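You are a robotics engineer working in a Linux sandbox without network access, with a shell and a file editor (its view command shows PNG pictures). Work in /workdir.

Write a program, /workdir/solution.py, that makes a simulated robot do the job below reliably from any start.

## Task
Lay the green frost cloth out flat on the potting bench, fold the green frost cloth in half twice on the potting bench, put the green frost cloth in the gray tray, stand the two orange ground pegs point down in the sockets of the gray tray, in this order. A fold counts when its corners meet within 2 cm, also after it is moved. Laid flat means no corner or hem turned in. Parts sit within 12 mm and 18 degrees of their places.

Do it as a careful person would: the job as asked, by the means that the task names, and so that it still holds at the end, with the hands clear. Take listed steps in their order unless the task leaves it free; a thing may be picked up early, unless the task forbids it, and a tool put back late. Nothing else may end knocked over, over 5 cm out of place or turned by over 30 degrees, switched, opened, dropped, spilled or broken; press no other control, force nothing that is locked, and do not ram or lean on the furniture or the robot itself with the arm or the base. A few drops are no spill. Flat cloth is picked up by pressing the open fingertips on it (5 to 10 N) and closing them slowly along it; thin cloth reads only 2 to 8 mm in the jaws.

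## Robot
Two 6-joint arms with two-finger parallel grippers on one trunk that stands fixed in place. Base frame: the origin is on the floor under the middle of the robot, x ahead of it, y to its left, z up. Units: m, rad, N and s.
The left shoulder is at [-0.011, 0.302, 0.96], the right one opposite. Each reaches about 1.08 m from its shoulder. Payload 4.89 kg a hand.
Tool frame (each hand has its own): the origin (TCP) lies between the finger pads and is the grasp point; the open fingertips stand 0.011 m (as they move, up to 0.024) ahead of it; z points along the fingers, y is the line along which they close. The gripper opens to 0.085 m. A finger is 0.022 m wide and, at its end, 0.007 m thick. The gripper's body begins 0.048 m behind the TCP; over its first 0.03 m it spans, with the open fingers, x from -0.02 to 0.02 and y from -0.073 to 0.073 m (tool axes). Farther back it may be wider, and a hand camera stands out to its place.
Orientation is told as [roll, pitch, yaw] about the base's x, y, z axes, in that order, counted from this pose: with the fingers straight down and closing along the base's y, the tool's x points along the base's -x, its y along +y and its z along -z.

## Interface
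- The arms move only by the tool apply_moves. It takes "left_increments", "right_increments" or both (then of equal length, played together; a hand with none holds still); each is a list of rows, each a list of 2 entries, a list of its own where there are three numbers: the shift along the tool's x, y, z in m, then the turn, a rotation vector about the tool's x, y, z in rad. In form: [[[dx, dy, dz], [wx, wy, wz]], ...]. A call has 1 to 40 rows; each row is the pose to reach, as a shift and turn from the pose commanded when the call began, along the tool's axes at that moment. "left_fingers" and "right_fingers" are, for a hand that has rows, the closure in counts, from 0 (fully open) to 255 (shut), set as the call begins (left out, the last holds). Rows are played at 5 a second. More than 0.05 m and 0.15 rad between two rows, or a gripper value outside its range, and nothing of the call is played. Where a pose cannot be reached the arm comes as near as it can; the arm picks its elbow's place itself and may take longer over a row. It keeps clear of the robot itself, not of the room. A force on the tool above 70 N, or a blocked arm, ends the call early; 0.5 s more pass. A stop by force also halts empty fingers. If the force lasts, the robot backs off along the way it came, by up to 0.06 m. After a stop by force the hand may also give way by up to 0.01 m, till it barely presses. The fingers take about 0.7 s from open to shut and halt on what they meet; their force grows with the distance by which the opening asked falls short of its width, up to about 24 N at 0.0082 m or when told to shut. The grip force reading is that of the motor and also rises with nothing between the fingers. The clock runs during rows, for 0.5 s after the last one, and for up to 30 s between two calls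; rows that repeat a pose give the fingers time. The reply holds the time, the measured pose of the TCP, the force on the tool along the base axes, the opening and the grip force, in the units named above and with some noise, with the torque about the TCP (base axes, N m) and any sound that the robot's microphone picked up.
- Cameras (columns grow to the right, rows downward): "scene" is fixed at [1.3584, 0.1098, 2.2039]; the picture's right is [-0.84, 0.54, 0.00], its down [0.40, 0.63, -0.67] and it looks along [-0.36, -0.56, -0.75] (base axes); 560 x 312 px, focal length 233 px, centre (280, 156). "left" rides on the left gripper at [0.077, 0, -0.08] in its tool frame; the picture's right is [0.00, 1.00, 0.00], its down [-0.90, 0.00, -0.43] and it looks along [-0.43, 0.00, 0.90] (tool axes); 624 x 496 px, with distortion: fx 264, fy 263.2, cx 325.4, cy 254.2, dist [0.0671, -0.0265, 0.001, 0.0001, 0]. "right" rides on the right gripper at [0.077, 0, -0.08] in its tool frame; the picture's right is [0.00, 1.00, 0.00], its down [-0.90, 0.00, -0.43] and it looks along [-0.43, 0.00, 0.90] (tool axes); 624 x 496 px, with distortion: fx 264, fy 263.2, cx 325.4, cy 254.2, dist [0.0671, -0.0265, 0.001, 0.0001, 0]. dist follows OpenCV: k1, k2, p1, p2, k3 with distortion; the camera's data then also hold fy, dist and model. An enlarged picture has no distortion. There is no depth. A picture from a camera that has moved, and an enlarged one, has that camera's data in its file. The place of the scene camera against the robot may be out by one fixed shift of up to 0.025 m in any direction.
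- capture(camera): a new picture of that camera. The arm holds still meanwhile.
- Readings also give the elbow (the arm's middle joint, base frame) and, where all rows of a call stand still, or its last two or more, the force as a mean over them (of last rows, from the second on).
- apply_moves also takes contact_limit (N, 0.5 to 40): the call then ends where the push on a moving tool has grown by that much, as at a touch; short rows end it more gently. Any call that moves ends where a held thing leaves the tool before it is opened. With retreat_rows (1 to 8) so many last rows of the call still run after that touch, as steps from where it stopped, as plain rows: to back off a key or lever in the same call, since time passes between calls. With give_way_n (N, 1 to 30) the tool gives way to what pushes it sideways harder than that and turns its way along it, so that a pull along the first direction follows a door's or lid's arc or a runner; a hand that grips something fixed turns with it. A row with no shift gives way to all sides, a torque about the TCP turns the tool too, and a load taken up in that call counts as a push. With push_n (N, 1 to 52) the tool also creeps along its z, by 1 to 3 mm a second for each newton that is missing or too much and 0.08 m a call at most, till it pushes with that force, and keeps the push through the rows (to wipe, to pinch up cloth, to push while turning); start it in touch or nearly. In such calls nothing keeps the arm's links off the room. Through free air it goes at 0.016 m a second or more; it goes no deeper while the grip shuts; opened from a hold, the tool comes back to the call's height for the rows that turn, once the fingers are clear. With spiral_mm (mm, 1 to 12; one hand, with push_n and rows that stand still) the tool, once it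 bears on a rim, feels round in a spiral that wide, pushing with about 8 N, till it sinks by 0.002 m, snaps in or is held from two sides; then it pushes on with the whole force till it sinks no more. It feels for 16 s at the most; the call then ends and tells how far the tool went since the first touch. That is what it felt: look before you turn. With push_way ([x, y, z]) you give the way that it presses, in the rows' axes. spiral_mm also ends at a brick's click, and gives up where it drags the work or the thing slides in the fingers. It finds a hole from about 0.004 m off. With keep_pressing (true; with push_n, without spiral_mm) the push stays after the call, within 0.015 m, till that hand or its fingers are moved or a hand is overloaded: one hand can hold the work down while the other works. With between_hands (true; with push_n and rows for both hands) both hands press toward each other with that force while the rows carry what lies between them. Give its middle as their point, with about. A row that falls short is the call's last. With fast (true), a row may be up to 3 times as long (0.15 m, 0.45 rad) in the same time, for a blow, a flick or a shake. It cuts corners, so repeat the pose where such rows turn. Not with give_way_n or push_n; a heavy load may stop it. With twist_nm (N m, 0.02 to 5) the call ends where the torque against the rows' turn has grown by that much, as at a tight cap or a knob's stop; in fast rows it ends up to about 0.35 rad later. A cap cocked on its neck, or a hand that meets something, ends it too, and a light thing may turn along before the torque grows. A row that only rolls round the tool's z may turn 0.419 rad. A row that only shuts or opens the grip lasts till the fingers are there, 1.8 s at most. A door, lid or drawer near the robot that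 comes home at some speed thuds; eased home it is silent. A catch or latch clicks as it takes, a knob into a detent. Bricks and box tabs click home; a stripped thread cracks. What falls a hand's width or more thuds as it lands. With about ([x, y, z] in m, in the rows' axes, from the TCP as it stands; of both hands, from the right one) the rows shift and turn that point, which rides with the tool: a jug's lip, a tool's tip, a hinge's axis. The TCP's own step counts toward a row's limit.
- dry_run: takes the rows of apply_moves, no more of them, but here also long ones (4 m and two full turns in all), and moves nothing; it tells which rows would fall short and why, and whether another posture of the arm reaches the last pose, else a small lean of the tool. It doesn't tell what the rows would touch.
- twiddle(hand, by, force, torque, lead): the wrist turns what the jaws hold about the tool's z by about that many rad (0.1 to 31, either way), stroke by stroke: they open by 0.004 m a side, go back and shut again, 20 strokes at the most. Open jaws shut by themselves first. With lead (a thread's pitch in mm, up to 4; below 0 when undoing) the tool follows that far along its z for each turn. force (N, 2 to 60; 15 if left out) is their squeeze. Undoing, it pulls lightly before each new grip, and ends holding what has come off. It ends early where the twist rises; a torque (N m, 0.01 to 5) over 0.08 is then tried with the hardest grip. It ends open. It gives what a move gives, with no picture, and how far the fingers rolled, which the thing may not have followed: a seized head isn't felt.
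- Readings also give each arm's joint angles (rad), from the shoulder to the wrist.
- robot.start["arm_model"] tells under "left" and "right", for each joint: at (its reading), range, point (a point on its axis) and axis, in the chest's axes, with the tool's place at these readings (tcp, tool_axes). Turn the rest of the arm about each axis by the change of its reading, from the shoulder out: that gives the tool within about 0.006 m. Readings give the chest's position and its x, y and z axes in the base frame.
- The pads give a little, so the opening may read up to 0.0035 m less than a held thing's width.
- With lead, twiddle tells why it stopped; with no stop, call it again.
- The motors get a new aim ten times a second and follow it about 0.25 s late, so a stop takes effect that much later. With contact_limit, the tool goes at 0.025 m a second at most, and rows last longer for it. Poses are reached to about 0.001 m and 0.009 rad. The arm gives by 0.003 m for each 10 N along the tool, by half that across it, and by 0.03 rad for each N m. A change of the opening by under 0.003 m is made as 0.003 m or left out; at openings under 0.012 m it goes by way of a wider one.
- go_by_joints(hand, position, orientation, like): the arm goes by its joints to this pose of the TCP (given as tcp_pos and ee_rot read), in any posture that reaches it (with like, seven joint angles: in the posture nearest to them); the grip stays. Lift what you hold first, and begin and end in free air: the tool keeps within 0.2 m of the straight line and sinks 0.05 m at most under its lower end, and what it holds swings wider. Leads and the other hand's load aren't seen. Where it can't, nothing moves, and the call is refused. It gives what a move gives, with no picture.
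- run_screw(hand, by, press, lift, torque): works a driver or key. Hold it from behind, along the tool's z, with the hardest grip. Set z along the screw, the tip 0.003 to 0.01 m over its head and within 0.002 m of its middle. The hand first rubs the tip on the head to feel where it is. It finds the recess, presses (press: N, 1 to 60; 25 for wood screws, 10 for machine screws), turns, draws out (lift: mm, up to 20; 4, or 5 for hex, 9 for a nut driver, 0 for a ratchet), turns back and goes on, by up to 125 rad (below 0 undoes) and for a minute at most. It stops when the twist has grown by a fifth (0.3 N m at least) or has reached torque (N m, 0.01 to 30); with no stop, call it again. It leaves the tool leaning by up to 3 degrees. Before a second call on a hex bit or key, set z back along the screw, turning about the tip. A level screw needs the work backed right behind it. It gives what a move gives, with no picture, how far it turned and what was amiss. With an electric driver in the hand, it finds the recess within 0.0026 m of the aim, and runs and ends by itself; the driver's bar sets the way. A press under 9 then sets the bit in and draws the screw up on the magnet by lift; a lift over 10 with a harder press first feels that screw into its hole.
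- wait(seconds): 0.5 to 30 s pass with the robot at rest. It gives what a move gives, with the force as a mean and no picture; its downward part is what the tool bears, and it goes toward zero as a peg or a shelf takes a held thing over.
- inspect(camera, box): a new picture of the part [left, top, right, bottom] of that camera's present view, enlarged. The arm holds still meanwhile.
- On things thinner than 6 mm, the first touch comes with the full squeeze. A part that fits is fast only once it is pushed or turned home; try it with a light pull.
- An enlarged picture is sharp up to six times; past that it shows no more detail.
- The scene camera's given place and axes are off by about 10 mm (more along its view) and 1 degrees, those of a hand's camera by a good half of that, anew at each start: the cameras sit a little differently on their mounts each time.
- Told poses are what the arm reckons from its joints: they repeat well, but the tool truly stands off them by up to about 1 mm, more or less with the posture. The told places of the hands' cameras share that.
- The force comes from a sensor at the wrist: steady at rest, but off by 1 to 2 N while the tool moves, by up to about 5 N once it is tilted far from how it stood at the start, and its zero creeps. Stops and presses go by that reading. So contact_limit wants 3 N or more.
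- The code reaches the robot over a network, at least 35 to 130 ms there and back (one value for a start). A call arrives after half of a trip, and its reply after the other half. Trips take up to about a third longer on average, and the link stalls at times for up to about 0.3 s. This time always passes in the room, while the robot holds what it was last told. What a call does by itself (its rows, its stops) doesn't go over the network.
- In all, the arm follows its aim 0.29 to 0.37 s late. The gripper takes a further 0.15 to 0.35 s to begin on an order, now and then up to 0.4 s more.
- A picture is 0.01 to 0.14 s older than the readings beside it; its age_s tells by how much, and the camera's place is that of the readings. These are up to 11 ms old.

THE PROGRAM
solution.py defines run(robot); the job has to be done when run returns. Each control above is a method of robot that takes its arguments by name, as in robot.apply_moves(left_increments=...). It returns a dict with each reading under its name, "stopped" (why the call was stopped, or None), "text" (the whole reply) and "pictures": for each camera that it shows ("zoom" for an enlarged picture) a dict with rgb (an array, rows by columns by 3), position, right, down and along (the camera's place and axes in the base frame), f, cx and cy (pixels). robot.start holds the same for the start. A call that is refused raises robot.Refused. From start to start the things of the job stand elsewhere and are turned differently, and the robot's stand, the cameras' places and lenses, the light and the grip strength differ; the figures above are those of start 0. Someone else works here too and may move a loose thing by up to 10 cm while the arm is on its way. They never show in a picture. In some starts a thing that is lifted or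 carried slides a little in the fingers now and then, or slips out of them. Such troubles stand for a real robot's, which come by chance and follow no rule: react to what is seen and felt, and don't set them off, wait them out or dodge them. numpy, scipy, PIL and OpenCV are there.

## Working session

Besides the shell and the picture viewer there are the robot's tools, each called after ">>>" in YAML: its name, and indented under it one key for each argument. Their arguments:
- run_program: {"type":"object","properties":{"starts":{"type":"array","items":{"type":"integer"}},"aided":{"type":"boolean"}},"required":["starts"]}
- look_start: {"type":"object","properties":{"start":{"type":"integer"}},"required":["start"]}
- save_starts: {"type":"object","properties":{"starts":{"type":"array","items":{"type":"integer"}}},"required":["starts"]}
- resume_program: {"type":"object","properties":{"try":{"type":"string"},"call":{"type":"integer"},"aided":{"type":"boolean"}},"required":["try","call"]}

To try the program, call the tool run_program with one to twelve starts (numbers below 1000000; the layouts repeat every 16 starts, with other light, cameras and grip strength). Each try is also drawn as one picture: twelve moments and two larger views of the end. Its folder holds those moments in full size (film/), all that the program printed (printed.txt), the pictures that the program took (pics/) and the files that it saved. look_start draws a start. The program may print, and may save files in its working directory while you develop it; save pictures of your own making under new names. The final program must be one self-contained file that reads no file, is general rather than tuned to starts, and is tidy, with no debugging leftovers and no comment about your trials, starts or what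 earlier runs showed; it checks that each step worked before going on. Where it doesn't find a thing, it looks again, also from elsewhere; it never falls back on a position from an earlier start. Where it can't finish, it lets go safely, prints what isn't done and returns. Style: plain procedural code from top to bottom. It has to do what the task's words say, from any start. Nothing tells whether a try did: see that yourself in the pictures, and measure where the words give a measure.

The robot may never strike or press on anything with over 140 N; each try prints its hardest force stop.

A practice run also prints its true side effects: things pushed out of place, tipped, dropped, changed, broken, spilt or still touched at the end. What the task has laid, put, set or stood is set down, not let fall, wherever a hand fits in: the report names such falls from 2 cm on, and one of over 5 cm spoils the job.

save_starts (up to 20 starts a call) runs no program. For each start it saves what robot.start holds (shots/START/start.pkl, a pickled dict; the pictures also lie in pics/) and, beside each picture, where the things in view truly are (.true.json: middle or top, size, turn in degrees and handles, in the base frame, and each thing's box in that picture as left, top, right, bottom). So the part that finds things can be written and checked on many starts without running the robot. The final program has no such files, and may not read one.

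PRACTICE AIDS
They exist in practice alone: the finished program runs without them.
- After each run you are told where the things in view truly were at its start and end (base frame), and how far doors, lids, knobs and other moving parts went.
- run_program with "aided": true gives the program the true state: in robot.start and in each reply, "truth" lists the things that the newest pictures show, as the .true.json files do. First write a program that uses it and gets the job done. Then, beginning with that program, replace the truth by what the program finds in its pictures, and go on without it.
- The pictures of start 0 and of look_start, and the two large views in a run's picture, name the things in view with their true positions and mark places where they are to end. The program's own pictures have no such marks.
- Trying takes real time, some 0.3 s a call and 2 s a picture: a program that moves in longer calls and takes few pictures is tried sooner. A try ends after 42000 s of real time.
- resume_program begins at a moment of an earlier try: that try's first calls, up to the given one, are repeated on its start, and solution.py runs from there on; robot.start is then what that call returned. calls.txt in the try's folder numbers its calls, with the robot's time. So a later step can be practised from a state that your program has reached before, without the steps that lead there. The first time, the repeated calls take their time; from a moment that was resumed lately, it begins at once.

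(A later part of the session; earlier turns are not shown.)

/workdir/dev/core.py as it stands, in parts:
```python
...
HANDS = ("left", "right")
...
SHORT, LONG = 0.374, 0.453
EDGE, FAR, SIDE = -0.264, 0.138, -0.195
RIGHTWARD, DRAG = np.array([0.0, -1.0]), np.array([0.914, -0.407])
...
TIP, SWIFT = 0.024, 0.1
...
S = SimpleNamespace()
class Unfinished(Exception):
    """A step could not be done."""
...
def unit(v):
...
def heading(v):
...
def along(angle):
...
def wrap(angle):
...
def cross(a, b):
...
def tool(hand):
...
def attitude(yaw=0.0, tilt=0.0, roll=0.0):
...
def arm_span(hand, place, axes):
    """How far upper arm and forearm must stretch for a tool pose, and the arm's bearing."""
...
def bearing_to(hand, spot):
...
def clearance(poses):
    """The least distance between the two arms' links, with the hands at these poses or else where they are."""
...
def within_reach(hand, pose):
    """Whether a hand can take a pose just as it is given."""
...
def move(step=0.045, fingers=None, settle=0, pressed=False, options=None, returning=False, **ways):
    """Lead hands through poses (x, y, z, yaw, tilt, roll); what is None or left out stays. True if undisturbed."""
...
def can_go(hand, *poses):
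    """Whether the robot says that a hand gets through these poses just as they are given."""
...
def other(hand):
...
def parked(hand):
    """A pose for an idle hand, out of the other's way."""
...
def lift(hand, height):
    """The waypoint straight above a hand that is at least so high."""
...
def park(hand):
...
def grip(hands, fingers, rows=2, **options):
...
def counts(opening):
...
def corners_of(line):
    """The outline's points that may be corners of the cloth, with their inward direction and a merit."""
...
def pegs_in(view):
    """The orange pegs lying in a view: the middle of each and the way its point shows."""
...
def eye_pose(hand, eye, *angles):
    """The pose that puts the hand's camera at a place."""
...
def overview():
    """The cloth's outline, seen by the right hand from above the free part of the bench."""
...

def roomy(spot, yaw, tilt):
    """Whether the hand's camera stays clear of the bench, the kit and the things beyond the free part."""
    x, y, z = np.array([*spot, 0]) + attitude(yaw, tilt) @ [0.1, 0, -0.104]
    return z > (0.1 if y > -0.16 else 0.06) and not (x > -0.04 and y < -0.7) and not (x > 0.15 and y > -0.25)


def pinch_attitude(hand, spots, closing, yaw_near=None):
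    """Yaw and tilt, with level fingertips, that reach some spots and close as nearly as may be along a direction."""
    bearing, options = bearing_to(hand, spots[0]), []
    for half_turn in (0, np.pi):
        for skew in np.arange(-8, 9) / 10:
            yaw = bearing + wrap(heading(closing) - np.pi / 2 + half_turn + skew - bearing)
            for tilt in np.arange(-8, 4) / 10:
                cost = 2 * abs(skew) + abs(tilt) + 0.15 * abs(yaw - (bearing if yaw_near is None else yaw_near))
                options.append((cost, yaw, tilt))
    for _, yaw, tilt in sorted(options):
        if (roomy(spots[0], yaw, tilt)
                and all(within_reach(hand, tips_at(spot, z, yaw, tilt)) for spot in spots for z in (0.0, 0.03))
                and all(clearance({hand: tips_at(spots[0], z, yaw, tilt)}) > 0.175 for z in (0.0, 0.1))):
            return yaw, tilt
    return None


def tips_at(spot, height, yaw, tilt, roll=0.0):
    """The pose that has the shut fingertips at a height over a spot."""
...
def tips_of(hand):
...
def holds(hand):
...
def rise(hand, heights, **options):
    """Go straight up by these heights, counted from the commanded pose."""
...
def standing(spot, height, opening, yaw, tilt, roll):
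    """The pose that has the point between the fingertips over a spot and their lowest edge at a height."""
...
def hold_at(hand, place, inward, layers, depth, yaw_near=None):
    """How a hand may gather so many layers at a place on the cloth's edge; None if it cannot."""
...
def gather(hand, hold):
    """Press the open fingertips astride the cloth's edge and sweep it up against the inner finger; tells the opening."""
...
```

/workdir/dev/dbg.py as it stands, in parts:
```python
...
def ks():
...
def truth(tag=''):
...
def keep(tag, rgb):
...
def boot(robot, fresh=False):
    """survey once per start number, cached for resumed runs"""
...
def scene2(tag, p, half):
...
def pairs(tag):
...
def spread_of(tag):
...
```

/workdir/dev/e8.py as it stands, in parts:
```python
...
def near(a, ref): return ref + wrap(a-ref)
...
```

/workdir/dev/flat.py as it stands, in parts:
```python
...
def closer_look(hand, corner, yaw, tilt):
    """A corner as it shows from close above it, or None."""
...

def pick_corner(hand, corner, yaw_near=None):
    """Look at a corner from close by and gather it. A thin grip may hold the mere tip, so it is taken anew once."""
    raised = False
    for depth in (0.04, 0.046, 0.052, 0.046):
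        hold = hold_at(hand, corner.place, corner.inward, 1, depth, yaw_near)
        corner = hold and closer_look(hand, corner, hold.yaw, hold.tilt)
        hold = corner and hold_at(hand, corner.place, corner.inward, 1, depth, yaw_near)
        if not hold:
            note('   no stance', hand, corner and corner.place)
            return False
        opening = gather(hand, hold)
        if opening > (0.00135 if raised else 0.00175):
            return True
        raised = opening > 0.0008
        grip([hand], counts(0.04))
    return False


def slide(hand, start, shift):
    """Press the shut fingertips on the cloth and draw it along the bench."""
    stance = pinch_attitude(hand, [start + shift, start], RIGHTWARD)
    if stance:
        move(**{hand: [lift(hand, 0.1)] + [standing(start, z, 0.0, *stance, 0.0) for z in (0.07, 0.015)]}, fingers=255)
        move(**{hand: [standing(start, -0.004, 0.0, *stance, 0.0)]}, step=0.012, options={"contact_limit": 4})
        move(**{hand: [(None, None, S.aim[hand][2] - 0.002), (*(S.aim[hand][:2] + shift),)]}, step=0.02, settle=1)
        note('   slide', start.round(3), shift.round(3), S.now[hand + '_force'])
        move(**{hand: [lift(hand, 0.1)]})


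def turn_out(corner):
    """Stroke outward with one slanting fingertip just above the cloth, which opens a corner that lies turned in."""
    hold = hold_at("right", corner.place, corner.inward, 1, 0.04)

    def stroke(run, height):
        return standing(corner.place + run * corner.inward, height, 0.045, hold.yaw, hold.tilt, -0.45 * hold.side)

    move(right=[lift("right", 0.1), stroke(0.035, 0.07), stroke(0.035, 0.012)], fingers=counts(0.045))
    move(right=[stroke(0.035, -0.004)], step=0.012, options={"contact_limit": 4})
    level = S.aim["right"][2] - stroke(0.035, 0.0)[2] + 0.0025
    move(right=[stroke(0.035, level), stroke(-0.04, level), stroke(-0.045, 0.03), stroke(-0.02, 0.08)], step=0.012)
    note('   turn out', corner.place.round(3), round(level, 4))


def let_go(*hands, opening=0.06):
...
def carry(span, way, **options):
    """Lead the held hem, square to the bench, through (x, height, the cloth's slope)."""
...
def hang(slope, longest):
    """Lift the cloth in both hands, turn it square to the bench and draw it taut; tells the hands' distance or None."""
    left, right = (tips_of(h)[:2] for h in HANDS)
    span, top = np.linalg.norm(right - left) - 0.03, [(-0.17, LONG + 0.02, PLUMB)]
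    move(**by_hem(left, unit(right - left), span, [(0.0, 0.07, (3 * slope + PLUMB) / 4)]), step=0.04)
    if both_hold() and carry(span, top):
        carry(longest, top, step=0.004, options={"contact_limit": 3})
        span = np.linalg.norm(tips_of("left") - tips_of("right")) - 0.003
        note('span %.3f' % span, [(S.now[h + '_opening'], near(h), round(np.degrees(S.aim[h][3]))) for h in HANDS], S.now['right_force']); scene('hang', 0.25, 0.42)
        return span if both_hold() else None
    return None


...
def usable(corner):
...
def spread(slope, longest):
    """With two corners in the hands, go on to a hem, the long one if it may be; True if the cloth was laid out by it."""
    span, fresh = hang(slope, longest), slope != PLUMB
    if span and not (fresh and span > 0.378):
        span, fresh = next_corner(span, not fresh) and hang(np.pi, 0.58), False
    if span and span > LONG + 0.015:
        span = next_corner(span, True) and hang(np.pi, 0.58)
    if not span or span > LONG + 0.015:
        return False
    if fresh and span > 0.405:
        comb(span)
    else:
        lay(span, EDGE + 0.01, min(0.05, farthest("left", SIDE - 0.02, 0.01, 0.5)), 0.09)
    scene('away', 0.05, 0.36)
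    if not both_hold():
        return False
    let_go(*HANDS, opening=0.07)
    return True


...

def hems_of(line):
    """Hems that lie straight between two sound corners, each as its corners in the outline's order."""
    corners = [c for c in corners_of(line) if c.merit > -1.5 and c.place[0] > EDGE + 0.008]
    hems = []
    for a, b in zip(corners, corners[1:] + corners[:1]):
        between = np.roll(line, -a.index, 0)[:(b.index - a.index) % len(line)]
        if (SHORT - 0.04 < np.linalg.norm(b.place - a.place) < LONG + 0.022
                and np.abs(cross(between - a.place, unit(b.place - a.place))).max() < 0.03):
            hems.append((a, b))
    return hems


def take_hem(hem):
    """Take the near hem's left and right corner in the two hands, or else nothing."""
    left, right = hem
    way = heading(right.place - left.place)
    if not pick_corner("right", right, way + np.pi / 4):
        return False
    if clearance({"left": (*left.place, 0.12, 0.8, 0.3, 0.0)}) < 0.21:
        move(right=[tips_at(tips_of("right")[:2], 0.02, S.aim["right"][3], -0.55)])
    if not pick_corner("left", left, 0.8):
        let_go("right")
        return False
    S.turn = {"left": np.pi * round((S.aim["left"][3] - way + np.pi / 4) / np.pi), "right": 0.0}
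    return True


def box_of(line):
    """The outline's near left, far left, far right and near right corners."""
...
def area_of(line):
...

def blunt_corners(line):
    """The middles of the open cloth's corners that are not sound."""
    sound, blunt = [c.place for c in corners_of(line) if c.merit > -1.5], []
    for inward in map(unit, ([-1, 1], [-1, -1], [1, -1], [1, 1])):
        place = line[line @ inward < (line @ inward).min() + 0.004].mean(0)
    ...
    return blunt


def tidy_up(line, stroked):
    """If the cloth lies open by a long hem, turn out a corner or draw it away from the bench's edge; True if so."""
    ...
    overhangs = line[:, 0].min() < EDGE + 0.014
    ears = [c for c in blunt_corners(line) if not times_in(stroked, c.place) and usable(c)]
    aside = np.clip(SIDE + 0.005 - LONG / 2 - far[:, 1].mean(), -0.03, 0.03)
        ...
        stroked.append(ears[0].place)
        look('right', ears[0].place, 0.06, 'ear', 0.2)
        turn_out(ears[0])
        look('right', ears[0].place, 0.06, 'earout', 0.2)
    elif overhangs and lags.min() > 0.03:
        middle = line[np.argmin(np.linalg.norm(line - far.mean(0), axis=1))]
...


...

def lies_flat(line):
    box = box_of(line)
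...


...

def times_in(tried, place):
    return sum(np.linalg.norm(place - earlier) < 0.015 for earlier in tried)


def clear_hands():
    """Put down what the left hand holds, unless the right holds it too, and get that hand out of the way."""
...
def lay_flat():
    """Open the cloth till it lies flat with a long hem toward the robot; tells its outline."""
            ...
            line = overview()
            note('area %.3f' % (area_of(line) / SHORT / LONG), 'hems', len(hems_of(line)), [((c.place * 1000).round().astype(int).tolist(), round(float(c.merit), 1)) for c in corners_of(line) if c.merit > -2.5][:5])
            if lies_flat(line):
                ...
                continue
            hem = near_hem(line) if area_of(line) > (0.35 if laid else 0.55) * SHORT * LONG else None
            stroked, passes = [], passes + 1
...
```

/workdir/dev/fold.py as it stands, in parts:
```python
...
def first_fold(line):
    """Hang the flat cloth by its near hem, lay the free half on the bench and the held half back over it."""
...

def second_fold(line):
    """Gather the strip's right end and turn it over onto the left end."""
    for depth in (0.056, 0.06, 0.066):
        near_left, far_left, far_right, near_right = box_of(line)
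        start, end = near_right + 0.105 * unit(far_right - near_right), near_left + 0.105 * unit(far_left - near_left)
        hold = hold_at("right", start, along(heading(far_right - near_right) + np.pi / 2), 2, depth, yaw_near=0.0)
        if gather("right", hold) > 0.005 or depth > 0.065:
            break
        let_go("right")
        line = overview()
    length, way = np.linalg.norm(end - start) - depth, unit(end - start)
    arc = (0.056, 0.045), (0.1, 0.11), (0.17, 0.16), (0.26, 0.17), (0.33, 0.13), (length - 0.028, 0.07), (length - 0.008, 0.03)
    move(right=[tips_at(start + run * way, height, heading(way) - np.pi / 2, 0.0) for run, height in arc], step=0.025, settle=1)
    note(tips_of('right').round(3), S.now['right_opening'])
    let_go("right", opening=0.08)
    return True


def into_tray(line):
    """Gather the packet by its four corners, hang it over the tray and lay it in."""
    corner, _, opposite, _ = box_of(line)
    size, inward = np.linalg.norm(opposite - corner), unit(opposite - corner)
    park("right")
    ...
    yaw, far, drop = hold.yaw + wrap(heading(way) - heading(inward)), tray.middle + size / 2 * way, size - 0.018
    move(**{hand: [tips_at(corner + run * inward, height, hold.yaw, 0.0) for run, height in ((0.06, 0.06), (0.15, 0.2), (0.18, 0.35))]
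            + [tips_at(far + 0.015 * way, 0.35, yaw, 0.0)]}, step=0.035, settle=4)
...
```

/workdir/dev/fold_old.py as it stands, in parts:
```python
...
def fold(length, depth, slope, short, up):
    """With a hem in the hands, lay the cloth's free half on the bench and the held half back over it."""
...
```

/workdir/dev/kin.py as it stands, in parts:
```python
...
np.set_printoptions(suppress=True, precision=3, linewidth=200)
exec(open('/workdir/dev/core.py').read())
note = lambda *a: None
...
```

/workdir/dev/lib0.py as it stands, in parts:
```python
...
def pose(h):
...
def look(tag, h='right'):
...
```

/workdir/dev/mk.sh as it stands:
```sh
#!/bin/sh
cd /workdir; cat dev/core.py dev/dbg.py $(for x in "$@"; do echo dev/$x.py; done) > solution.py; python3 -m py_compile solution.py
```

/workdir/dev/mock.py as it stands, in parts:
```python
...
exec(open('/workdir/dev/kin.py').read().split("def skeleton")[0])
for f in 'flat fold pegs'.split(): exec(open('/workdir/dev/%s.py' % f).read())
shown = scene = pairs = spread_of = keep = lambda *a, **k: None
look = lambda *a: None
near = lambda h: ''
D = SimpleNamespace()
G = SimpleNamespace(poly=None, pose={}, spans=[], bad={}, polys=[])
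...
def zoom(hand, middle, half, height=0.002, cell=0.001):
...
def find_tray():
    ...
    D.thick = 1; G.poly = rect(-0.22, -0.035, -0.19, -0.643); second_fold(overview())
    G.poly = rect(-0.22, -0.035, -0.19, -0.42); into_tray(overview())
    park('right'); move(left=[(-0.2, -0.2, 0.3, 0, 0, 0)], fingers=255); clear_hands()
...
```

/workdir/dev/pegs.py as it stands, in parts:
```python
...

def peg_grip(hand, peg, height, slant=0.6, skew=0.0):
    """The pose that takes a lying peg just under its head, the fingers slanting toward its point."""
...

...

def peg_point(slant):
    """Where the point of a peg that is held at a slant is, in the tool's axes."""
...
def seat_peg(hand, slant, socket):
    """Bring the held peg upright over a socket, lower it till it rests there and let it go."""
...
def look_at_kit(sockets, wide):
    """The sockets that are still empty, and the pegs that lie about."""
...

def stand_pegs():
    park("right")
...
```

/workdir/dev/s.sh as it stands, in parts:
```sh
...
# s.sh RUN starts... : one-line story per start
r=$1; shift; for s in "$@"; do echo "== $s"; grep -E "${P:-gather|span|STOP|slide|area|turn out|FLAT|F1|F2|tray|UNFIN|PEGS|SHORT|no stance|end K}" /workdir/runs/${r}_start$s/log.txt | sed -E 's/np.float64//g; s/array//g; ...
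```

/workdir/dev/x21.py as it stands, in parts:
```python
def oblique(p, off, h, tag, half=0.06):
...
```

View /workdir/dev/m.png

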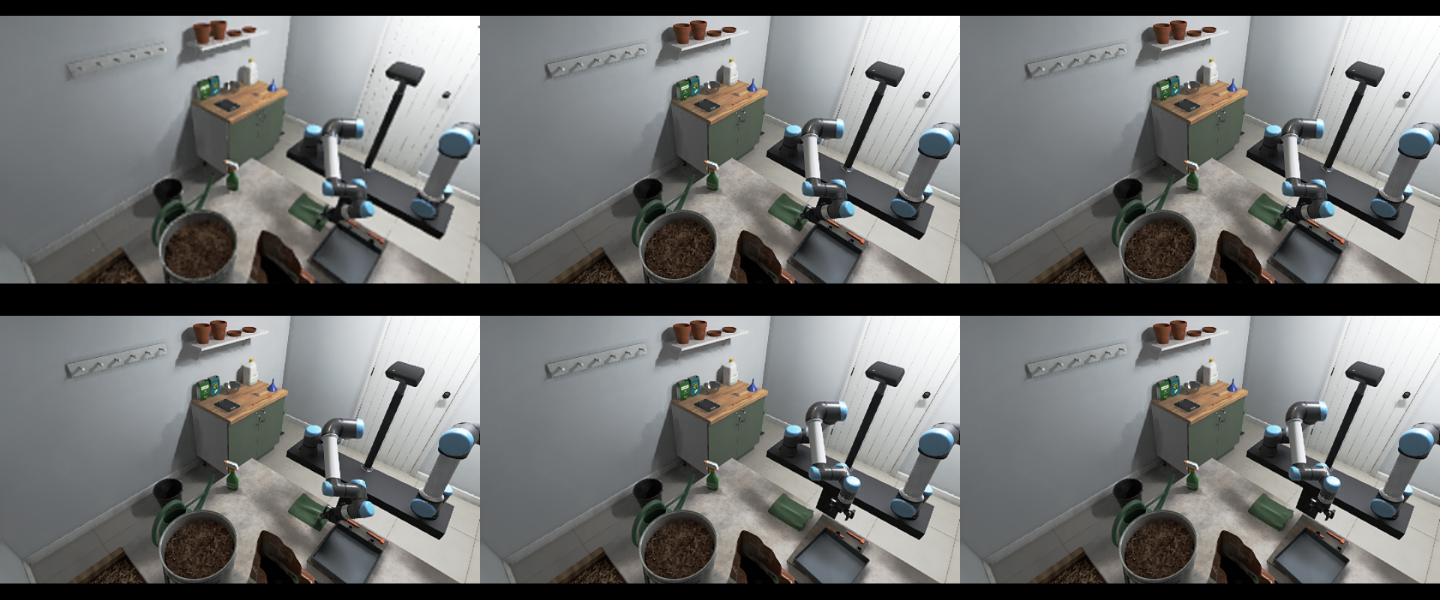

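```bash
cd /workdir; for r in 053 054; do for d in runs/${r}_start*; do echo "== $d"; grep -E "pinch|span|STOP" $d/log.txt | sed -E 's/ +/ /g; s/ pinch / /; s/z [0-9.]+ F [-0-9]+ [-0-9]+ //; s/STOP stopped in row [0-9]+ //; s/the held thing left.*/lost/; s/span (0\.[0-9]+).*/SPAN \1/; s/left/L/g; s/right/R/g; s/0\.00/./g' | cut -c1-40 | tr -d '\n'; echo; done; done
```

```text
== runs/053_start0
 13 R .24 k2 62 41 L 0.0 k0 42 49 L .2 k0 27 66 SPAN 0.518 109 R .31 k3 68 134 L .14 k3 23 147 (L hand): lost 147 SPAN 0.472 215 R .27 k2 92 243 L .2 k0 38 260 SPAN 0.499 284 R .2 k1 35 295 SPAN 0.323
== runs/053_start1
 13 R .21 k3 23 43 L .21 k1 28 60 SPAN 0.574 101 R .27 k1 28 125 L .08 k0 42 128 (L hand): lost 155 L .21 k0 32 168 SPAN 0.310 190 R .21 k3 37 202 SPAN 0.391 229 R 0.0 k3 72 237 R 0.0107 k3 59 265 L 0.0 k0 43 273 L .21 k0 25 289 SPAN 0.477 312 R .21 k1 38 322 SPAN 0.288
== runs/053_start11
 14 R .15 k2 65 47 L .22 k0 25 59 SPAN 0.514 82 R .19 k1 24 93 SPAN 0.314 122 R 0.0 k2 38 129 (R hand): the force on the tool pas 129 R 0.0 k2 25 141 R .15 k2 23 152 L .19 k3 23 160 SPAN 0.365 187 R .19 k1 23 198 SPAN 0.577 227 R .15 k2 21 255 L .15 k0 25 268 SPAN 0.584 292 R .19 k1 37 303 SPAN 0.324
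== runs/053_start14
 15 R .19 k3 67 44 L .19 k1 25 59 SPAN 0.526 81 R .15 k2 23 92 SPAN 0.433 130 R .15 k3 17 140 L .15 k0 18 147 SPAN 0.434 177 R .11 k2 25 183 (R hand): lost 202 R .07 k0 26 204 (R hand): lost
== runs/053_start2
 13 R .19 k2 64 40 L .17 k0 24 53 SPAN 0.511 74 R .19 k1 24 84 SPAN 0.344 110 R .12 k2 23 120 L .17 k3 13 123 (R hand): lost 156 R .29 k3 28 186 L .17 k1 19 203 SPAN 0.561 225 R .17 k2 20 236 SPAN 0.409
== runs/053_start3
 18 R .32 k0 42 43 L .16 k2 17 56 SPAN 0.474 78 R .26 k3 31 88 SPAN 0.332 115 R .26 k0 40 150 L .19 k2 14 167 SPAN 0.529 209 R .19 k3 69 238 L .13 k2 26 250 SPAN 0.461 272 R .26 k3 38 274 (L hand): lost 305 L .29 k0 60 322 SPAN 0.423 344 R .13 k0 24 356 SPAN 0.379
== runs/053_start5
 14 R .28 k2 67 41 (L hand): lost 41 L 0.0 k0 43 51 L .2 k0 25 62 SPAN 0.481 85 R .2 k1 25 96 SPAN 0.342 123 (R hand): lost 123 R 0.0 k2 37 131 R .16 k2 21 165 L .12 k0 24 185 SPAN 0.596 221 L .12 k0 24 232 SPAN 0.411 268 L .12 k0 23 272 (L hand): lost 307 (L hand): lost 307 L 0.0 k0 38 316 L .16 k0 24 336 SPAN 0.588 359 R .2 k1 23 370 SPAN 0.318
== runs/053_start9
 14 R .22 k3 42 42 L .15 k1 17 62 SPAN 0.540 87 R .15 k2 18 98 SPAN 0.433 126 R .15 k3 18 137 L .15 k0 16 145 SPAN 0.436
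== runs/054_start0
 14 R .24 k2 63 44 (L hand): lost 44 L 0.0 k0 40 54 L .2 k0 27 71 SPAN 0.515 94 R .2 k1 24 106 SPAN 0.338 134 R .17 k2 22 143 L .2 k3 14 151 SPAN 0.363 160 (R hand): lost 190 R .41 k2 67 216 (L hand): lost 216 L 0.0 k2 43 227 L .24 k2 11 240 SPAN 0.428 262 R .27 k1 33 273 SPAN 0.325
== runs/054_start1
 12 R .21 k3 24 43 L .21 k1 29 60 SPAN 0.575 83 R .23 k2 58 94 SPAN 0.415 121 R .17 k0 18 180 L .13 k2 40 189 L .23 k2 26 213 L .21 k2 161 233 SPAN 0.479 256 R .17 k1 16 270 SPAN 0.470 293 R .21 k2 12 303 SPAN 0.117
== runs/054_start11
 14 R .15 k2 63 42 L .19 k0 25 54 SPAN 0.490 78 R .19 k1 24 91 SPAN 0.281 128 (R hand): the force on the tool pas 128 R 0.0 k2 28 138 (R hand): the force on the tool pas 138 R 0.0 k2 28 147 (R hand): the force on the tool pas 147 R .15 k2 22 158 L .15 k3 17 166 SPAN 0.372 192 R .19 k0 15 204 SPAN 0.436 235 R .04 k1 34 244 R 0.0 k1 51 254 R .11 k1 31 271 R .19 k1 27 282 L .15 k2 22 290 SPAN 0.446
== runs/054_start14
 14 R .19 k3 67 43 L .19 k1 25 59 SPAN 0.525 82 R .11 k2 23 92 R .19 k2 5 102 SPAN 0.410 129 R .19 k3 24 139 L .15 k0 17 146 SPAN 0.426 182 R .15 k2 22 192 L .22 k1 13 200 SPAN 0.432 228 R .19 k3 23 238 L .15 k0 23 245 SPAN 0.434 255 (L hand): lost
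== runs/054_start2
 14 R .17 k2 59 40 L 0.0 k0 38 50 L .17 k0 25 64 SPAN 0.518 86 R .17 k1 13 98 SPAN 0.327 124 R .12 k2 22 134 R .19 k2 7 143 L .17 k3 17 149 SPAN 0.348 174 R .17 k0 21 186 SPAN 0.447 213 R .17 k1 15 223 L .19 k2 23 229 SPAN 0.434
== runs/054_start3
 13 R .19 k2 81 44 L .03 k0 41 58 L .16 k0 38 70 SPAN 0.490 92 R .19 k1 24 104 SPAN 0.297 131 R .16 k2 20 140 L .19 k3 24 147 SPAN 0.344 173 (R hand): lost 173 R 0.0 k0 51 182 R .16 k0 38 186 (R hand): lost 216 R .19 k3 71 240 L .26 k2 78 256 SPAN 0.364 277 R .26 k3 49 289 R .03 k3 33 299 R .19 k3 24 310 SPAN 0.218
== runs/054_start5
 14 R .28 k2 67 42 (L hand): lost 42 L 0.0 k0 38 52 L 0.0 k0 40 62 (L hand): lost 62 L 0.0 k0 38 98 L .12 k0 23 108 L .16 k0 16 123 SPAN 0.504 145 R .2 k1 24 157 SPAN 0.320 186 R .16 k2 22 196 L .2 k3 24 203 SPAN 0.365 210 (R hand): lost 240 R 0.0 k1 138 251 R .2 k1 124 279 L .2 k3 24 292 SPAN 0.452 315 R .16 k0 15 327 SPAN 0.417
== runs/054_start9
 14 R .22 k2 70 45 L 0.0 k0 41 56 L .15 k0 27 72 SPAN 0.512 98 R .19 k1 24 110 SPAN 0.317 139 R .15 k2 16 149 L .19 k3 25 156 SPAN 0.344 184 R .15 k0 16 199 SPAN 0.422 227 R .19 k1 24 237 L .15 k2 16 244 SPAN 0.424
```

```bash
cd /workdir; python3 - <<'EOF'
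import re
def sub(f, a, b, n=1):
    s = open(f).read(); assert s.count(a) >= 1, (f, a[:50]); open(f, 'w').write(s.replace(a, b) if n == 0 else s.replace(a, b, n))
def cut(f, start, end, new):
    s = open(f).read(); i = s.index(start); j = s.index(end, i) if end else len(s); open(f, 'w').write(s[:i] + new + s[j:])

# ---- core: quick pinch
s = open('dev/core.py').read()
s += '''

def pinch(hand, hold, roll=0.07):
    """Press the open fingertips on the cloth, close them along it and lift a little; tells the opening."""
    spot, stance = hold.place + hold.depth * hold.inward, (hold.yaw, hold.tilt, roll * hold.side)
    move(**{hand: [lift(hand, 0.1), tips_at(spot, 0.08, *stance), tips_at(spot, 0.015, *stance)]},
         fingers=counts(min(2 * hold.depth + 0.01, 0.062) if roll else 0.045), settle=1)
    move(**{hand: [tips_at(spot, -0.015, *stance)]}, step=0.01, options={"contact_limit": 4})
    rise(hand, [-0.002])
    rise(hand, [0, 0.008, 0.016], **{hand + "_fingers": 255})
    note('   pinch', hand, hold.depth, S.now[hand + "_opening"], near(hand))
    return S.now[hand + "_opening"]
'''
open('dev/core.py', 'w').write(s)

F = 'dev/flat.py'
cut(F, 'def pick_corner', 'def turn_out', '''def pick_corner(hand, corner, yaw_near=None):
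    """Look at a corner from close by and pinch it. A thin grip may hold the mere tip, so it is taken anew once."""
    depth, raised = 0.016, False
    for _ in range(4):
        hold = hold_at(hand, corner.place, corner.inward, 1, depth, yaw_near)
        corner = hold and closer_look(hand, corner, hold.yaw, hold.tilt)
        hold = corner and hold_at(hand, corner.place, corner.inward, 1, depth, yaw_near)
        if not hold:
            note('   no stance', hand, corner and corner.place)
            return False
        opening = pinch(hand, hold)
        if opening > (0.00135 if raised else 0.00175):
            return True
        raised = opening > 0.0008
        depth = 0.015 if raised else min(depth + 0.005, 0.026)
        grip([hand], counts(0.04))
    return False


def slide(hand, start, shift, closing=RIGHTWARD, level=0.0):
    """Press the shut fingertips on something that lies about so high and draw it along."""
    stance = pinch_attitude(hand, [start + shift, start], closing, level=level)
    if stance:
        move(**{hand: [lift(hand, 0.14)] + [standing(start, level + z, 0.0, *stance, 0.0) for z in (0.08, 0.015)]}, fingers=255)
        move(**{hand: [standing(start, -0.004, 0.0, *stance, 0.0)]}, step=0.012, options={"contact_limit": 4})
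        move(**{hand: [(None, None, S.aim[hand][2] - 0.002), (*(S.aim[hand][:2] + shift),)]}, step=0.02, settle=1)
        note('   slide', start.round(3), shift.round(3), S.now[hand + '_force'])
        move(**{hand: [lift(hand, 0.12)]})


''')
sub(F, 'carry(longest, top, step=0.004, options', 'carry(longest, top, step=0.003 if slope else 0.0012, options')
sub(F, 'if fresh and span > 0.405:', 'if fresh and span > 0.39:')
cut(F, 'def hems_of', 'def take_hem', '')
cut(F, 'def blunt_corners', 'def tidy_up', '''def four_corners(line):
    """Where the outline's four sides would meet, in the order of its box, and how far the cloth keeps from there."""
    corners = []
    for outward in ([-1, 1], [1, 1], [1, -1], [-1, -1]):
        onward = np.roll(line, -np.argmax(line @ outward), 0)
        (p, a), (q, b) = ((side[35:65].mean(0), unit((side[65:95] - side[35:65]).mean(0))) for side in (onward, onward[::-1]))
        tip = p + a * cross(q - p, b) / cross(a, b) if abs(a @ b) < 0.3 else onward[0] + 0.03 * unit(outward)
        gaps = np.linalg.norm(line - tip, axis=1)
        corners.append(SimpleNamespace(tip=tip, gap=gaps.min(), place=line[gaps.argmin()], inward=-unit(outward)))
    return corners


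''')
sub(F, "ears = [c for c in blunt_corners(line) if not times_in(stroked, c.place) and usable(c)]",
       "ears = [c for c in four_corners(line) if c.gap > 0.011 and not times_in(stroked, c.place) and usable(c)]")
sub(F, """        look('right', ears[0].place, 0.06, 'ear', 0.2)
        turn_out(ears[0])
        look('right', ears[0].place, 0.06, 'earout', 0.2)
""", """        turn_out(ears[0])
""")
cut(F, 'def lies_flat', 'def times_in', '''def dent_of(line):
    """How far the outline strays from four straight sides."""
    box = np.array([c.tip for c in four_corners(line)])
    return np.abs([cross(line - a, unit(b - a)) for a, b in zip(box, np.roll(box, 1, 0))]).min(0).max()


def lies_flat(line):
    box = box_of(line)
    return (area_of(line) > 0.965 * SHORT * LONG and max(c.gap for c in four_corners(line)) <= 0.011 and dent_of(line) < 0.016
            and np.linalg.norm(box[0] - box[3]) > LONG - 0.03 and box[0, 1] > -0.3 and box[:, 0].min() > EDGE + 0.008)


def lies_folded(line):
    return area_of(line) < 0.58 * SHORT * LONG and len(line) > 600 and dent_of(line) < 0.02 and max(c.gap for c in four_corners(line)) < 0.025


def take_any(line, tried):
    """Take the likeliest corner in the right hand, or else any part of the cloth's edge; of folds, the top layer."""
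    corner = max(filter(usable, corners_of(line)), key=lambda c: c.merit - 3 * times_in(tried, c.place), default=None)
    if corner and times_in(tried, corner.place) < 2:
        tried.append(corner.place)
        if lies_folded(line):
            pinch("right", hold_at("right", corner.place + 0.02 * corner.inward, corner.inward, 1, 0.035), roll=0.0)
        else:
            pick_corner("right", corner)
        return
    sides = np.roll(line, -8, 0) - np.roll(line, 8, 0)
    edge = [SimpleNamespace(place=place, inward=along(heading(side) + np.pi / 2)) for place, side in zip(line[::20], sides[::20])]
    edge.sort(key=lambda e: times_in(tried, e.place) - np.linalg.norm(e.place - line.mean(0)))
    spot = next(filter(usable, edge), None)
    if spot is None:
        raise Unfinished("the cloth lies out of reach")
    tried.append(spot.place)
    gather("right", hold_at("right", spot.place, spot.inward, 1, 0.04))


''')
sub(F, """note('area %.3f' % (area_of(line) / SHORT / LONG), 'hems', len(hems_of(line)), [((c.place * 1000).round().astype(int).tolist(), round(float(c.merit), 1)) for c in corners_of(line) if c.merit > -2.5][:5])""",
 """note('area %.2f' % (area_of(line) / SHORT / LONG), *(['gaps', [round(c.gap * 1000) for c in four_corners(line)], 'dent %.0f' % (dent_of(line) * 1000), 'T', D.truth and D.truth['lies_open']] if area_of(line) > 0.8 * SHORT * LONG else []))""")
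sub(F, "if area_of(line) > (0.35 if laid else 0.55) * SHORT * LONG else None", "if area_of(line) > (0.35 if laid else 0.55) * SHORT * LONG and not lies_folded(line) else None")

C = 'dev/core.py'
sub(C, "def pinch_attitude(hand, spots, closing, yaw_near=None):", "def pinch_attitude(hand, spots, closing, yaw_near=None, level=0.0):")
sub(C, "if (roomy(spots[0], yaw, tilt)\n", "if (roomy(spots[0], yaw, tilt, level)\n")
sub(C, "def roomy(spot, yaw, tilt):", "def roomy(spot, yaw, tilt, level):")
sub(C, "x, y, z = np.array([*spot, 0]) + attitude", "x, y, z = np.array([*spot, level]) + attitude")

G = 'dev/fold.py'
cut(G, 'def second_fold', 'def into_tray', '''def second_fold(line):
    """Gather the strip's right end, draw it clear of the tray, turn it over onto the left end and sweep its hem out."""
    for depth in (0.056, 0.06, 0.066):
        near_left, far_left, far_right, near_right = (c.tip for c in four_corners(line))
        start, end = near_right + 0.105 * unit(far_right - near_right), near_left + 0.105 * unit(far_left - near_left)
        hold = hold_at("right", start, along(heading(far_right - near_right) + np.pi / 2), 2, depth, yaw_near=0.0)
        if gather("right", hold) > 0.005 or depth > 0.065:
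            break
        let_go("right")
        line = overview()
    length, way, drag = np.linalg.norm(end - start), unit(end - start), max(0.0, end[1] + 0.24)
    arc = ((depth, 0.014, 0.1), (0.06, 0.045, 0.15), (0.1, 0.11, 0.2), (0.17, 0.16, 0.0), (0.26, 0.17, -0.3), (0.33, 0.13, -0.55),
           (length - 0.064, 0.07, -0.75), (length - 0.044, 0.03, -0.75), (length - 0.004, 0.035, -0.75), (length - 0.004, 0.15, -0.75))
    poses = [tips_at(start + (run - drag) * way, height, heading(way) - np.pi / 2, 0.0, roll) for run, height, roll in arc]
    move(right=poses[:-2], step=0.025, settle=1)
    note('F2 held', tips_of('right').round(3), S.now['right_opening'], 'end', (end - drag * way).round(3)); scene2('low', [-0.13, -0.34, 0.03], 0.18)
    grip(["right"], counts(0.04), rows=3)
    move(right=poses[-2:], step=0.02)
    return True


''')
EOF
grep -n "hems_of\|blunt_corners" dev/*.py | grep -v _old | grep -v "^dev/x"; sed -n 1,12p dev/kin.py | cut -c1-200
```

```text
import sys, pickle, numpy as np
np.set_printoptions(suppress=True, precision=3, linewidth=200)
exec(open('/workdir/dev/core.py').read())
note = lambda *a: None
LAY = {0:(0.864,-0.05,0),1:(0.752,-0.399,-45),9:(0.823,-0.328,-45),2:(0.764,0.25,0),3:(0.814,0.2,0),7:(0.714,0.2,0),5:(0.914,0.2,0),8:(0.714,0.3,0),10:(0.714,0.35,0),11:(0.514,0.3,0),13:(0.814,0.15,0)
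def layout(n):
    x, y, a = LAY[n]; S.origin = np.array([x, y, 0.8]); S.axes = Rotation.from_euler('z', np.radians(a)).as_matrix()
    S.shoulder = {h: to_bench([0.06, s*0.42, 0.96]) for h, s in zip(HANDS, (1, -1))}
def skeleton(hand, place, axes):
    span, bearing = arm_span(hand, place, axes)
    side = np.array([*along(bearing + np.pi / 2), 0]); offset = (-0.134 if hand == 'left' else 0.134) * side
    base, centre = S.shoulder[hand], place - 0.242 * axes[:, 2]
```

```bash
cd /workdir; cat > dev/ed.py <<'EOF'
def sub(f, a, b, n=1):
    f = '/workdir/dev/%s.py' % f; s = open(f).read(); assert s.count(a) >= 1, (f, a[:60]); open(f, 'w').write(s.replace(a, b) if n == 0 else s.replace(a, b, n))
def cut(f, start, end, new):
    f = '/workdir/dev/%s.py' % f; s = open(f).read(); i = s.index(start); j = s.index(end, i) if end else len(s); open(f, 'w').write(s[:i] + new + s[j:])
EOF
python3 - <<'EOF'
import sys; sys.path.insert(0, '/workdir/dev')
from ed import *
cut('pegs', 'def peg_grip', 'def peg_point', '''def neck_of(peg):
    return peg.place - (PEG / 2 - 0.033) * peg.way


def peg_grip(hand, peg, height, slant=0.6, skew=0.0):
    """The pose that takes a lying peg just under its head, the fingers slanting toward its point."""
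    bearing = bearing_to(hand, peg.place)
    yaw = bearing + np.clip(wrap(heading(-peg.way) + skew - bearing), -2.7, 2.7)
    return standing(neck_of(peg), height, 0.014, yaw, -slant, 0.0)


def draw_clear(hand, peg, tray):
    """If a peg lies too near the tray for the fingers, draw it away; True if so."""
    turn = np.array([along(tray.yaw), along(tray.yaw + np.pi / 2)])
    neck = turn @ (neck_of(peg) - tray.middle)
    away = neck - np.clip(neck, (-0.143, -0.122), (0.143, 0.122))
    lack = (0.07 if away[0] < 0 else 0.045) - np.linalg.norm(away)
    if lack < 0 or not away.any():
        return False
    way = unit(away) @ turn
    slide(hand, neck_of(peg), (lack + 0.014) * way, along(heading(way) + np.pi / 2), 0.035)
    return True


def pick_peg(hand, peg, tray):
    """Look at a peg from close by and grip it; tells how it slants in the tool, or None."""
    above = eye_pose(hand, (*peg.place, 0.24), peg_grip(hand, peg, 0.0)[3], -0.25)
    move(**{hand: [lift(hand, 0.15), above]}, fingers=counts(0.036), settle=1)
    view = zoom(hand, peg.place, 0.08, 0.025, 0.0006)
    shown('peg', view)
    peg = min(pegs_in(view), key=lambda p: np.linalg.norm(p.place - peg.place), default=None)
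    if peg is None or draw_clear(hand, peg, tray):
        return None
    stances = [(slant, skew) for skew in (0.0, 0.2, -0.2, 0.4, -0.4, 0.55, -0.55) for slant in (0.6, 0.5, 0.75)]
    stance = next((s for s in stances if within_reach(hand, peg_grip(hand, peg, 0.01, *s))
                   and can_go(hand, *(peg_grip(hand, peg, z, *s) for z in (0.09, 0.01)))), None)
    if stance is None:
        note('peg no stance', hand, peg.place.round(3), peg.way.round(2))
        return None
    move(**{hand: [peg_grip(hand, peg, z, *stance) for z in (0.09, 0.06)]})
    move(**{hand: [peg_grip(hand, peg, -0.01, *stance)]}, step=0.01, options={"contact_limit": 4})
    level = tool(hand)[0][2] - peg_grip(hand, peg, 0.0, *stance)[2]
    rise(hand, [0.0025, 0.0025])
    if level < 0.021:
        grip([hand], 255)
    note('peg grip', hand, stance, peg.place.round(3), peg.way.round(2), 'level %.4f' % level, S.now[hand + "_opening"])
    held = 0.008 < S.now[hand + "_opening"] < 0.018
    rise(hand, [0.0] * 3 * (not held) + [0.01, 0.04, 0.08], **{hand + "_fingers": 255 if held else counts(0.036)})
    return stance[0] if holds(hand) else None


''')
cut('pegs', 'def stand_pegs', None, '''def hands_for(peg):
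    """The hands that may take a peg, the one that does so with more ease first."""
    def hardship(hand):
        poses = [peg_grip(hand, peg, height) for height in (0.0, 0.15)]
        return (max(arm_span(hand, np.array(pose[:3]), attitude(*pose[3:]))[0] for pose in poses) - 0.77
                + any(clearance({hand: pose, other(hand): parked(other(hand))}) < 0.2 for pose in poses))

    hands = sorted(HANDS, key=lambda hand: max(hardship(hand), 0))
    return hands[:1 + (hardship(hands[1]) < 0.06)]


def stand_pegs():
    park("right")
    tray, pegs, misses = find_tray(), True, 0
    for _ in range(14):
        empty, pegs = look_at_kit(tray.sockets, wide=not pegs)
        if not empty:
            return
        if pegs:
            peg = sorted(pegs, key=lambda p: -p.place[1])[misses // 4 % len(pegs)]
            hand = (hands_for(peg) * 2)[misses // 2 % 2]
            park(other(hand))
            slant = pick_peg(hand, peg, tray)
            misses = 0 if slant else misses + 1
            if slant:
                seat_peg(hand, slant, empty[0])
    raise Unfinished("the pegs do not both stand in the sockets")
''')
cut('main', 'def run', None, '''def oblique(hand, p, sy, tag, z=0.005, h=0.2):
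    move(**{hand: [lift(hand, 0.14), eye_pose(hand, (p[0] - 0.04, p[1] + sy * 0.12, h), 0.0, -0.1)]}, step=SWIFT, fingers=0, settle=1)
    v = zoom(hand, p[:2], 0.06, z, cell=0.0004); keep(tag, v.rgb.transpose(1, 0, 2)[::-1, ::-1].copy())
    pickle.dump(dict(rgb=v.rgb, shown=v.shown, corner=v.corner, cell=v.cell, K=ks() if D.truth else None, eye=(p[0] - 0.04, p[1] + sy * 0.12, h)), open('%02d_%s.pkl' % (D.k, tag), 'wb'))


def boxed(tag, line):
    c = four_corners(line); b = np.array([k.tip for k in c])
    note(tag, 'box', str((b * 1000).round().astype(int).tolist()).replace(' ', ''), 'sides', (np.linalg.norm(b - np.roll(b, -1, 0), axis=1) * 1000).round(), 'gaps', [round(k.gap * 1000) for k in c], 'dent %.0f' % (dent_of(line) * 1000), 'area %.3f' % (area_of(line) / SHORT / LONG))
    return b


def run(robot):
    boot(robot); D.t0 = S.now['time']; D.cap = 400
    try:
        for _ in range(3):
            line = lay_flat()
            boxed('FLAT', line)
            if not first_fold(line):
                continue
            line = overview(); pairs('F1')
            box = boxed('F1', line)
            oblique('right', box[0] + [0.025, -0.025], 1, 'o1'); oblique('right', box[3] + [0.025, 0.025], -1, 'o1')
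            if abs(np.linalg.norm(box[0] - box[3]) - LONG) > 0.03 or not lies_folded(line):
                continue
            second_fold(line)
            line = overview(); spread_of('F2'); box = boxed('F2', line)
            oblique('right', box[0] + [0.025, -0.025], 1, 'o2')
            look('right', line.mean(0), 0.16, 'p2', 0.33)
            into_tray(line)
            break
    except Unfinished as e:
        note('UNFINISHED', e)
        clear_hands()
    try:
        stand_pegs(); note('PEGS OK')
        spread_of('end')
    except Unfinished as e:
        note('UNFINISHED', e)
''')
EOF
sed -i 's/shown = scene = pairs/scene2 = shown = scene = pairs/; s/^D = SimpleNamespace()/D = SimpleNamespace(truth=None)/' dev/mock.py
sed -i 's/G.poly = rect(-0.22, -0.035, -0.19, -0.42); into_tray/G.poly = rect(-0.22, -0.035, -0.24, -0.47); into_tray/' dev/mock.py
python3 dev/mock.py 0 1 9 5 10 11 7 2>&1 | cut -c1-170
```

```text
0 t 412 [True, True, True, np.float64(-0.05), {'left': 0.0, 'right': 0.0}, True, True, None, None, None, None, np.True_, True]
     bottle right turn_out 0.006 [[-0.45, 0.67, 0.36], [0.15, -0.66, 0.06]]
     strain left into_tray 0.015 [[-0.12, -0.36, 0.35], [-0.25, -0.8, 0.36]]
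1 t 416 [True, True, True, np.float64(-0.11), {'left': 0.0, 'right': 0.0}, True, True, None, None, None, None, np.True_, True]
     arms clear_hands 0.004 [[-0.18, -0.24, 0.42], [-0.15, -0.8, 0.36]]
9 t 411 [True, True, True, np.float64(-0.09), {'left': 0.0, 'right': 0.0}, True, True, None, None, None, None, np.True_, True]
5 t 411 [True, True, True, np.float64(-0.0), {'left': 0.0, 'right': 0.0}, True, True, None, None, None, None, np.True_, True]
     strain right turn_out 0.01 [[-0.45, 0.64, 0.36], [0.14, -0.18, 0.06]]
10 t 402 [True, True, True, 0.06, {'left': 0.0, 'right': 0.0}, True, True, None, None, None, None, np.True_, True]
11 t 402 [True, True, True, 0.06, {'left': 0.0, 'right': 0.0}, True, True, None, None, None, None, np.True_, True]
7 t 401 [True, True, True, 0.06, {'left': 0.0, 'right': 0.0}, True, True, None, None, None, None, np.True_, True]
     bottle right turn_out 0.003 [[-0.45, 0.64, 0.36], [0.15, -0.66, 0.06]]
```

```bash
cd /workdir; sed -i 's/((0.06, 0.06), (0.15, 0.2), (0.18, 0.35))/((0.06, 0.06), (0.14, 0.2), (0.13, 0.35))/' dev/fold.py; python3 dev/mock.py 0 2>&1 | cut -c1-170; dev/mk.sh flat fold pegs main
```

```text
0 t 411 [True, True, True, np.float64(-0.05), {'left': 0.0, 'right': 0.0}, True, True, None, None, None, None, np.True_, True]
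     bottle right turn_out 0.006 [[-0.45, 0.67, 0.36], [0.15, -0.66, 0.06]]
```

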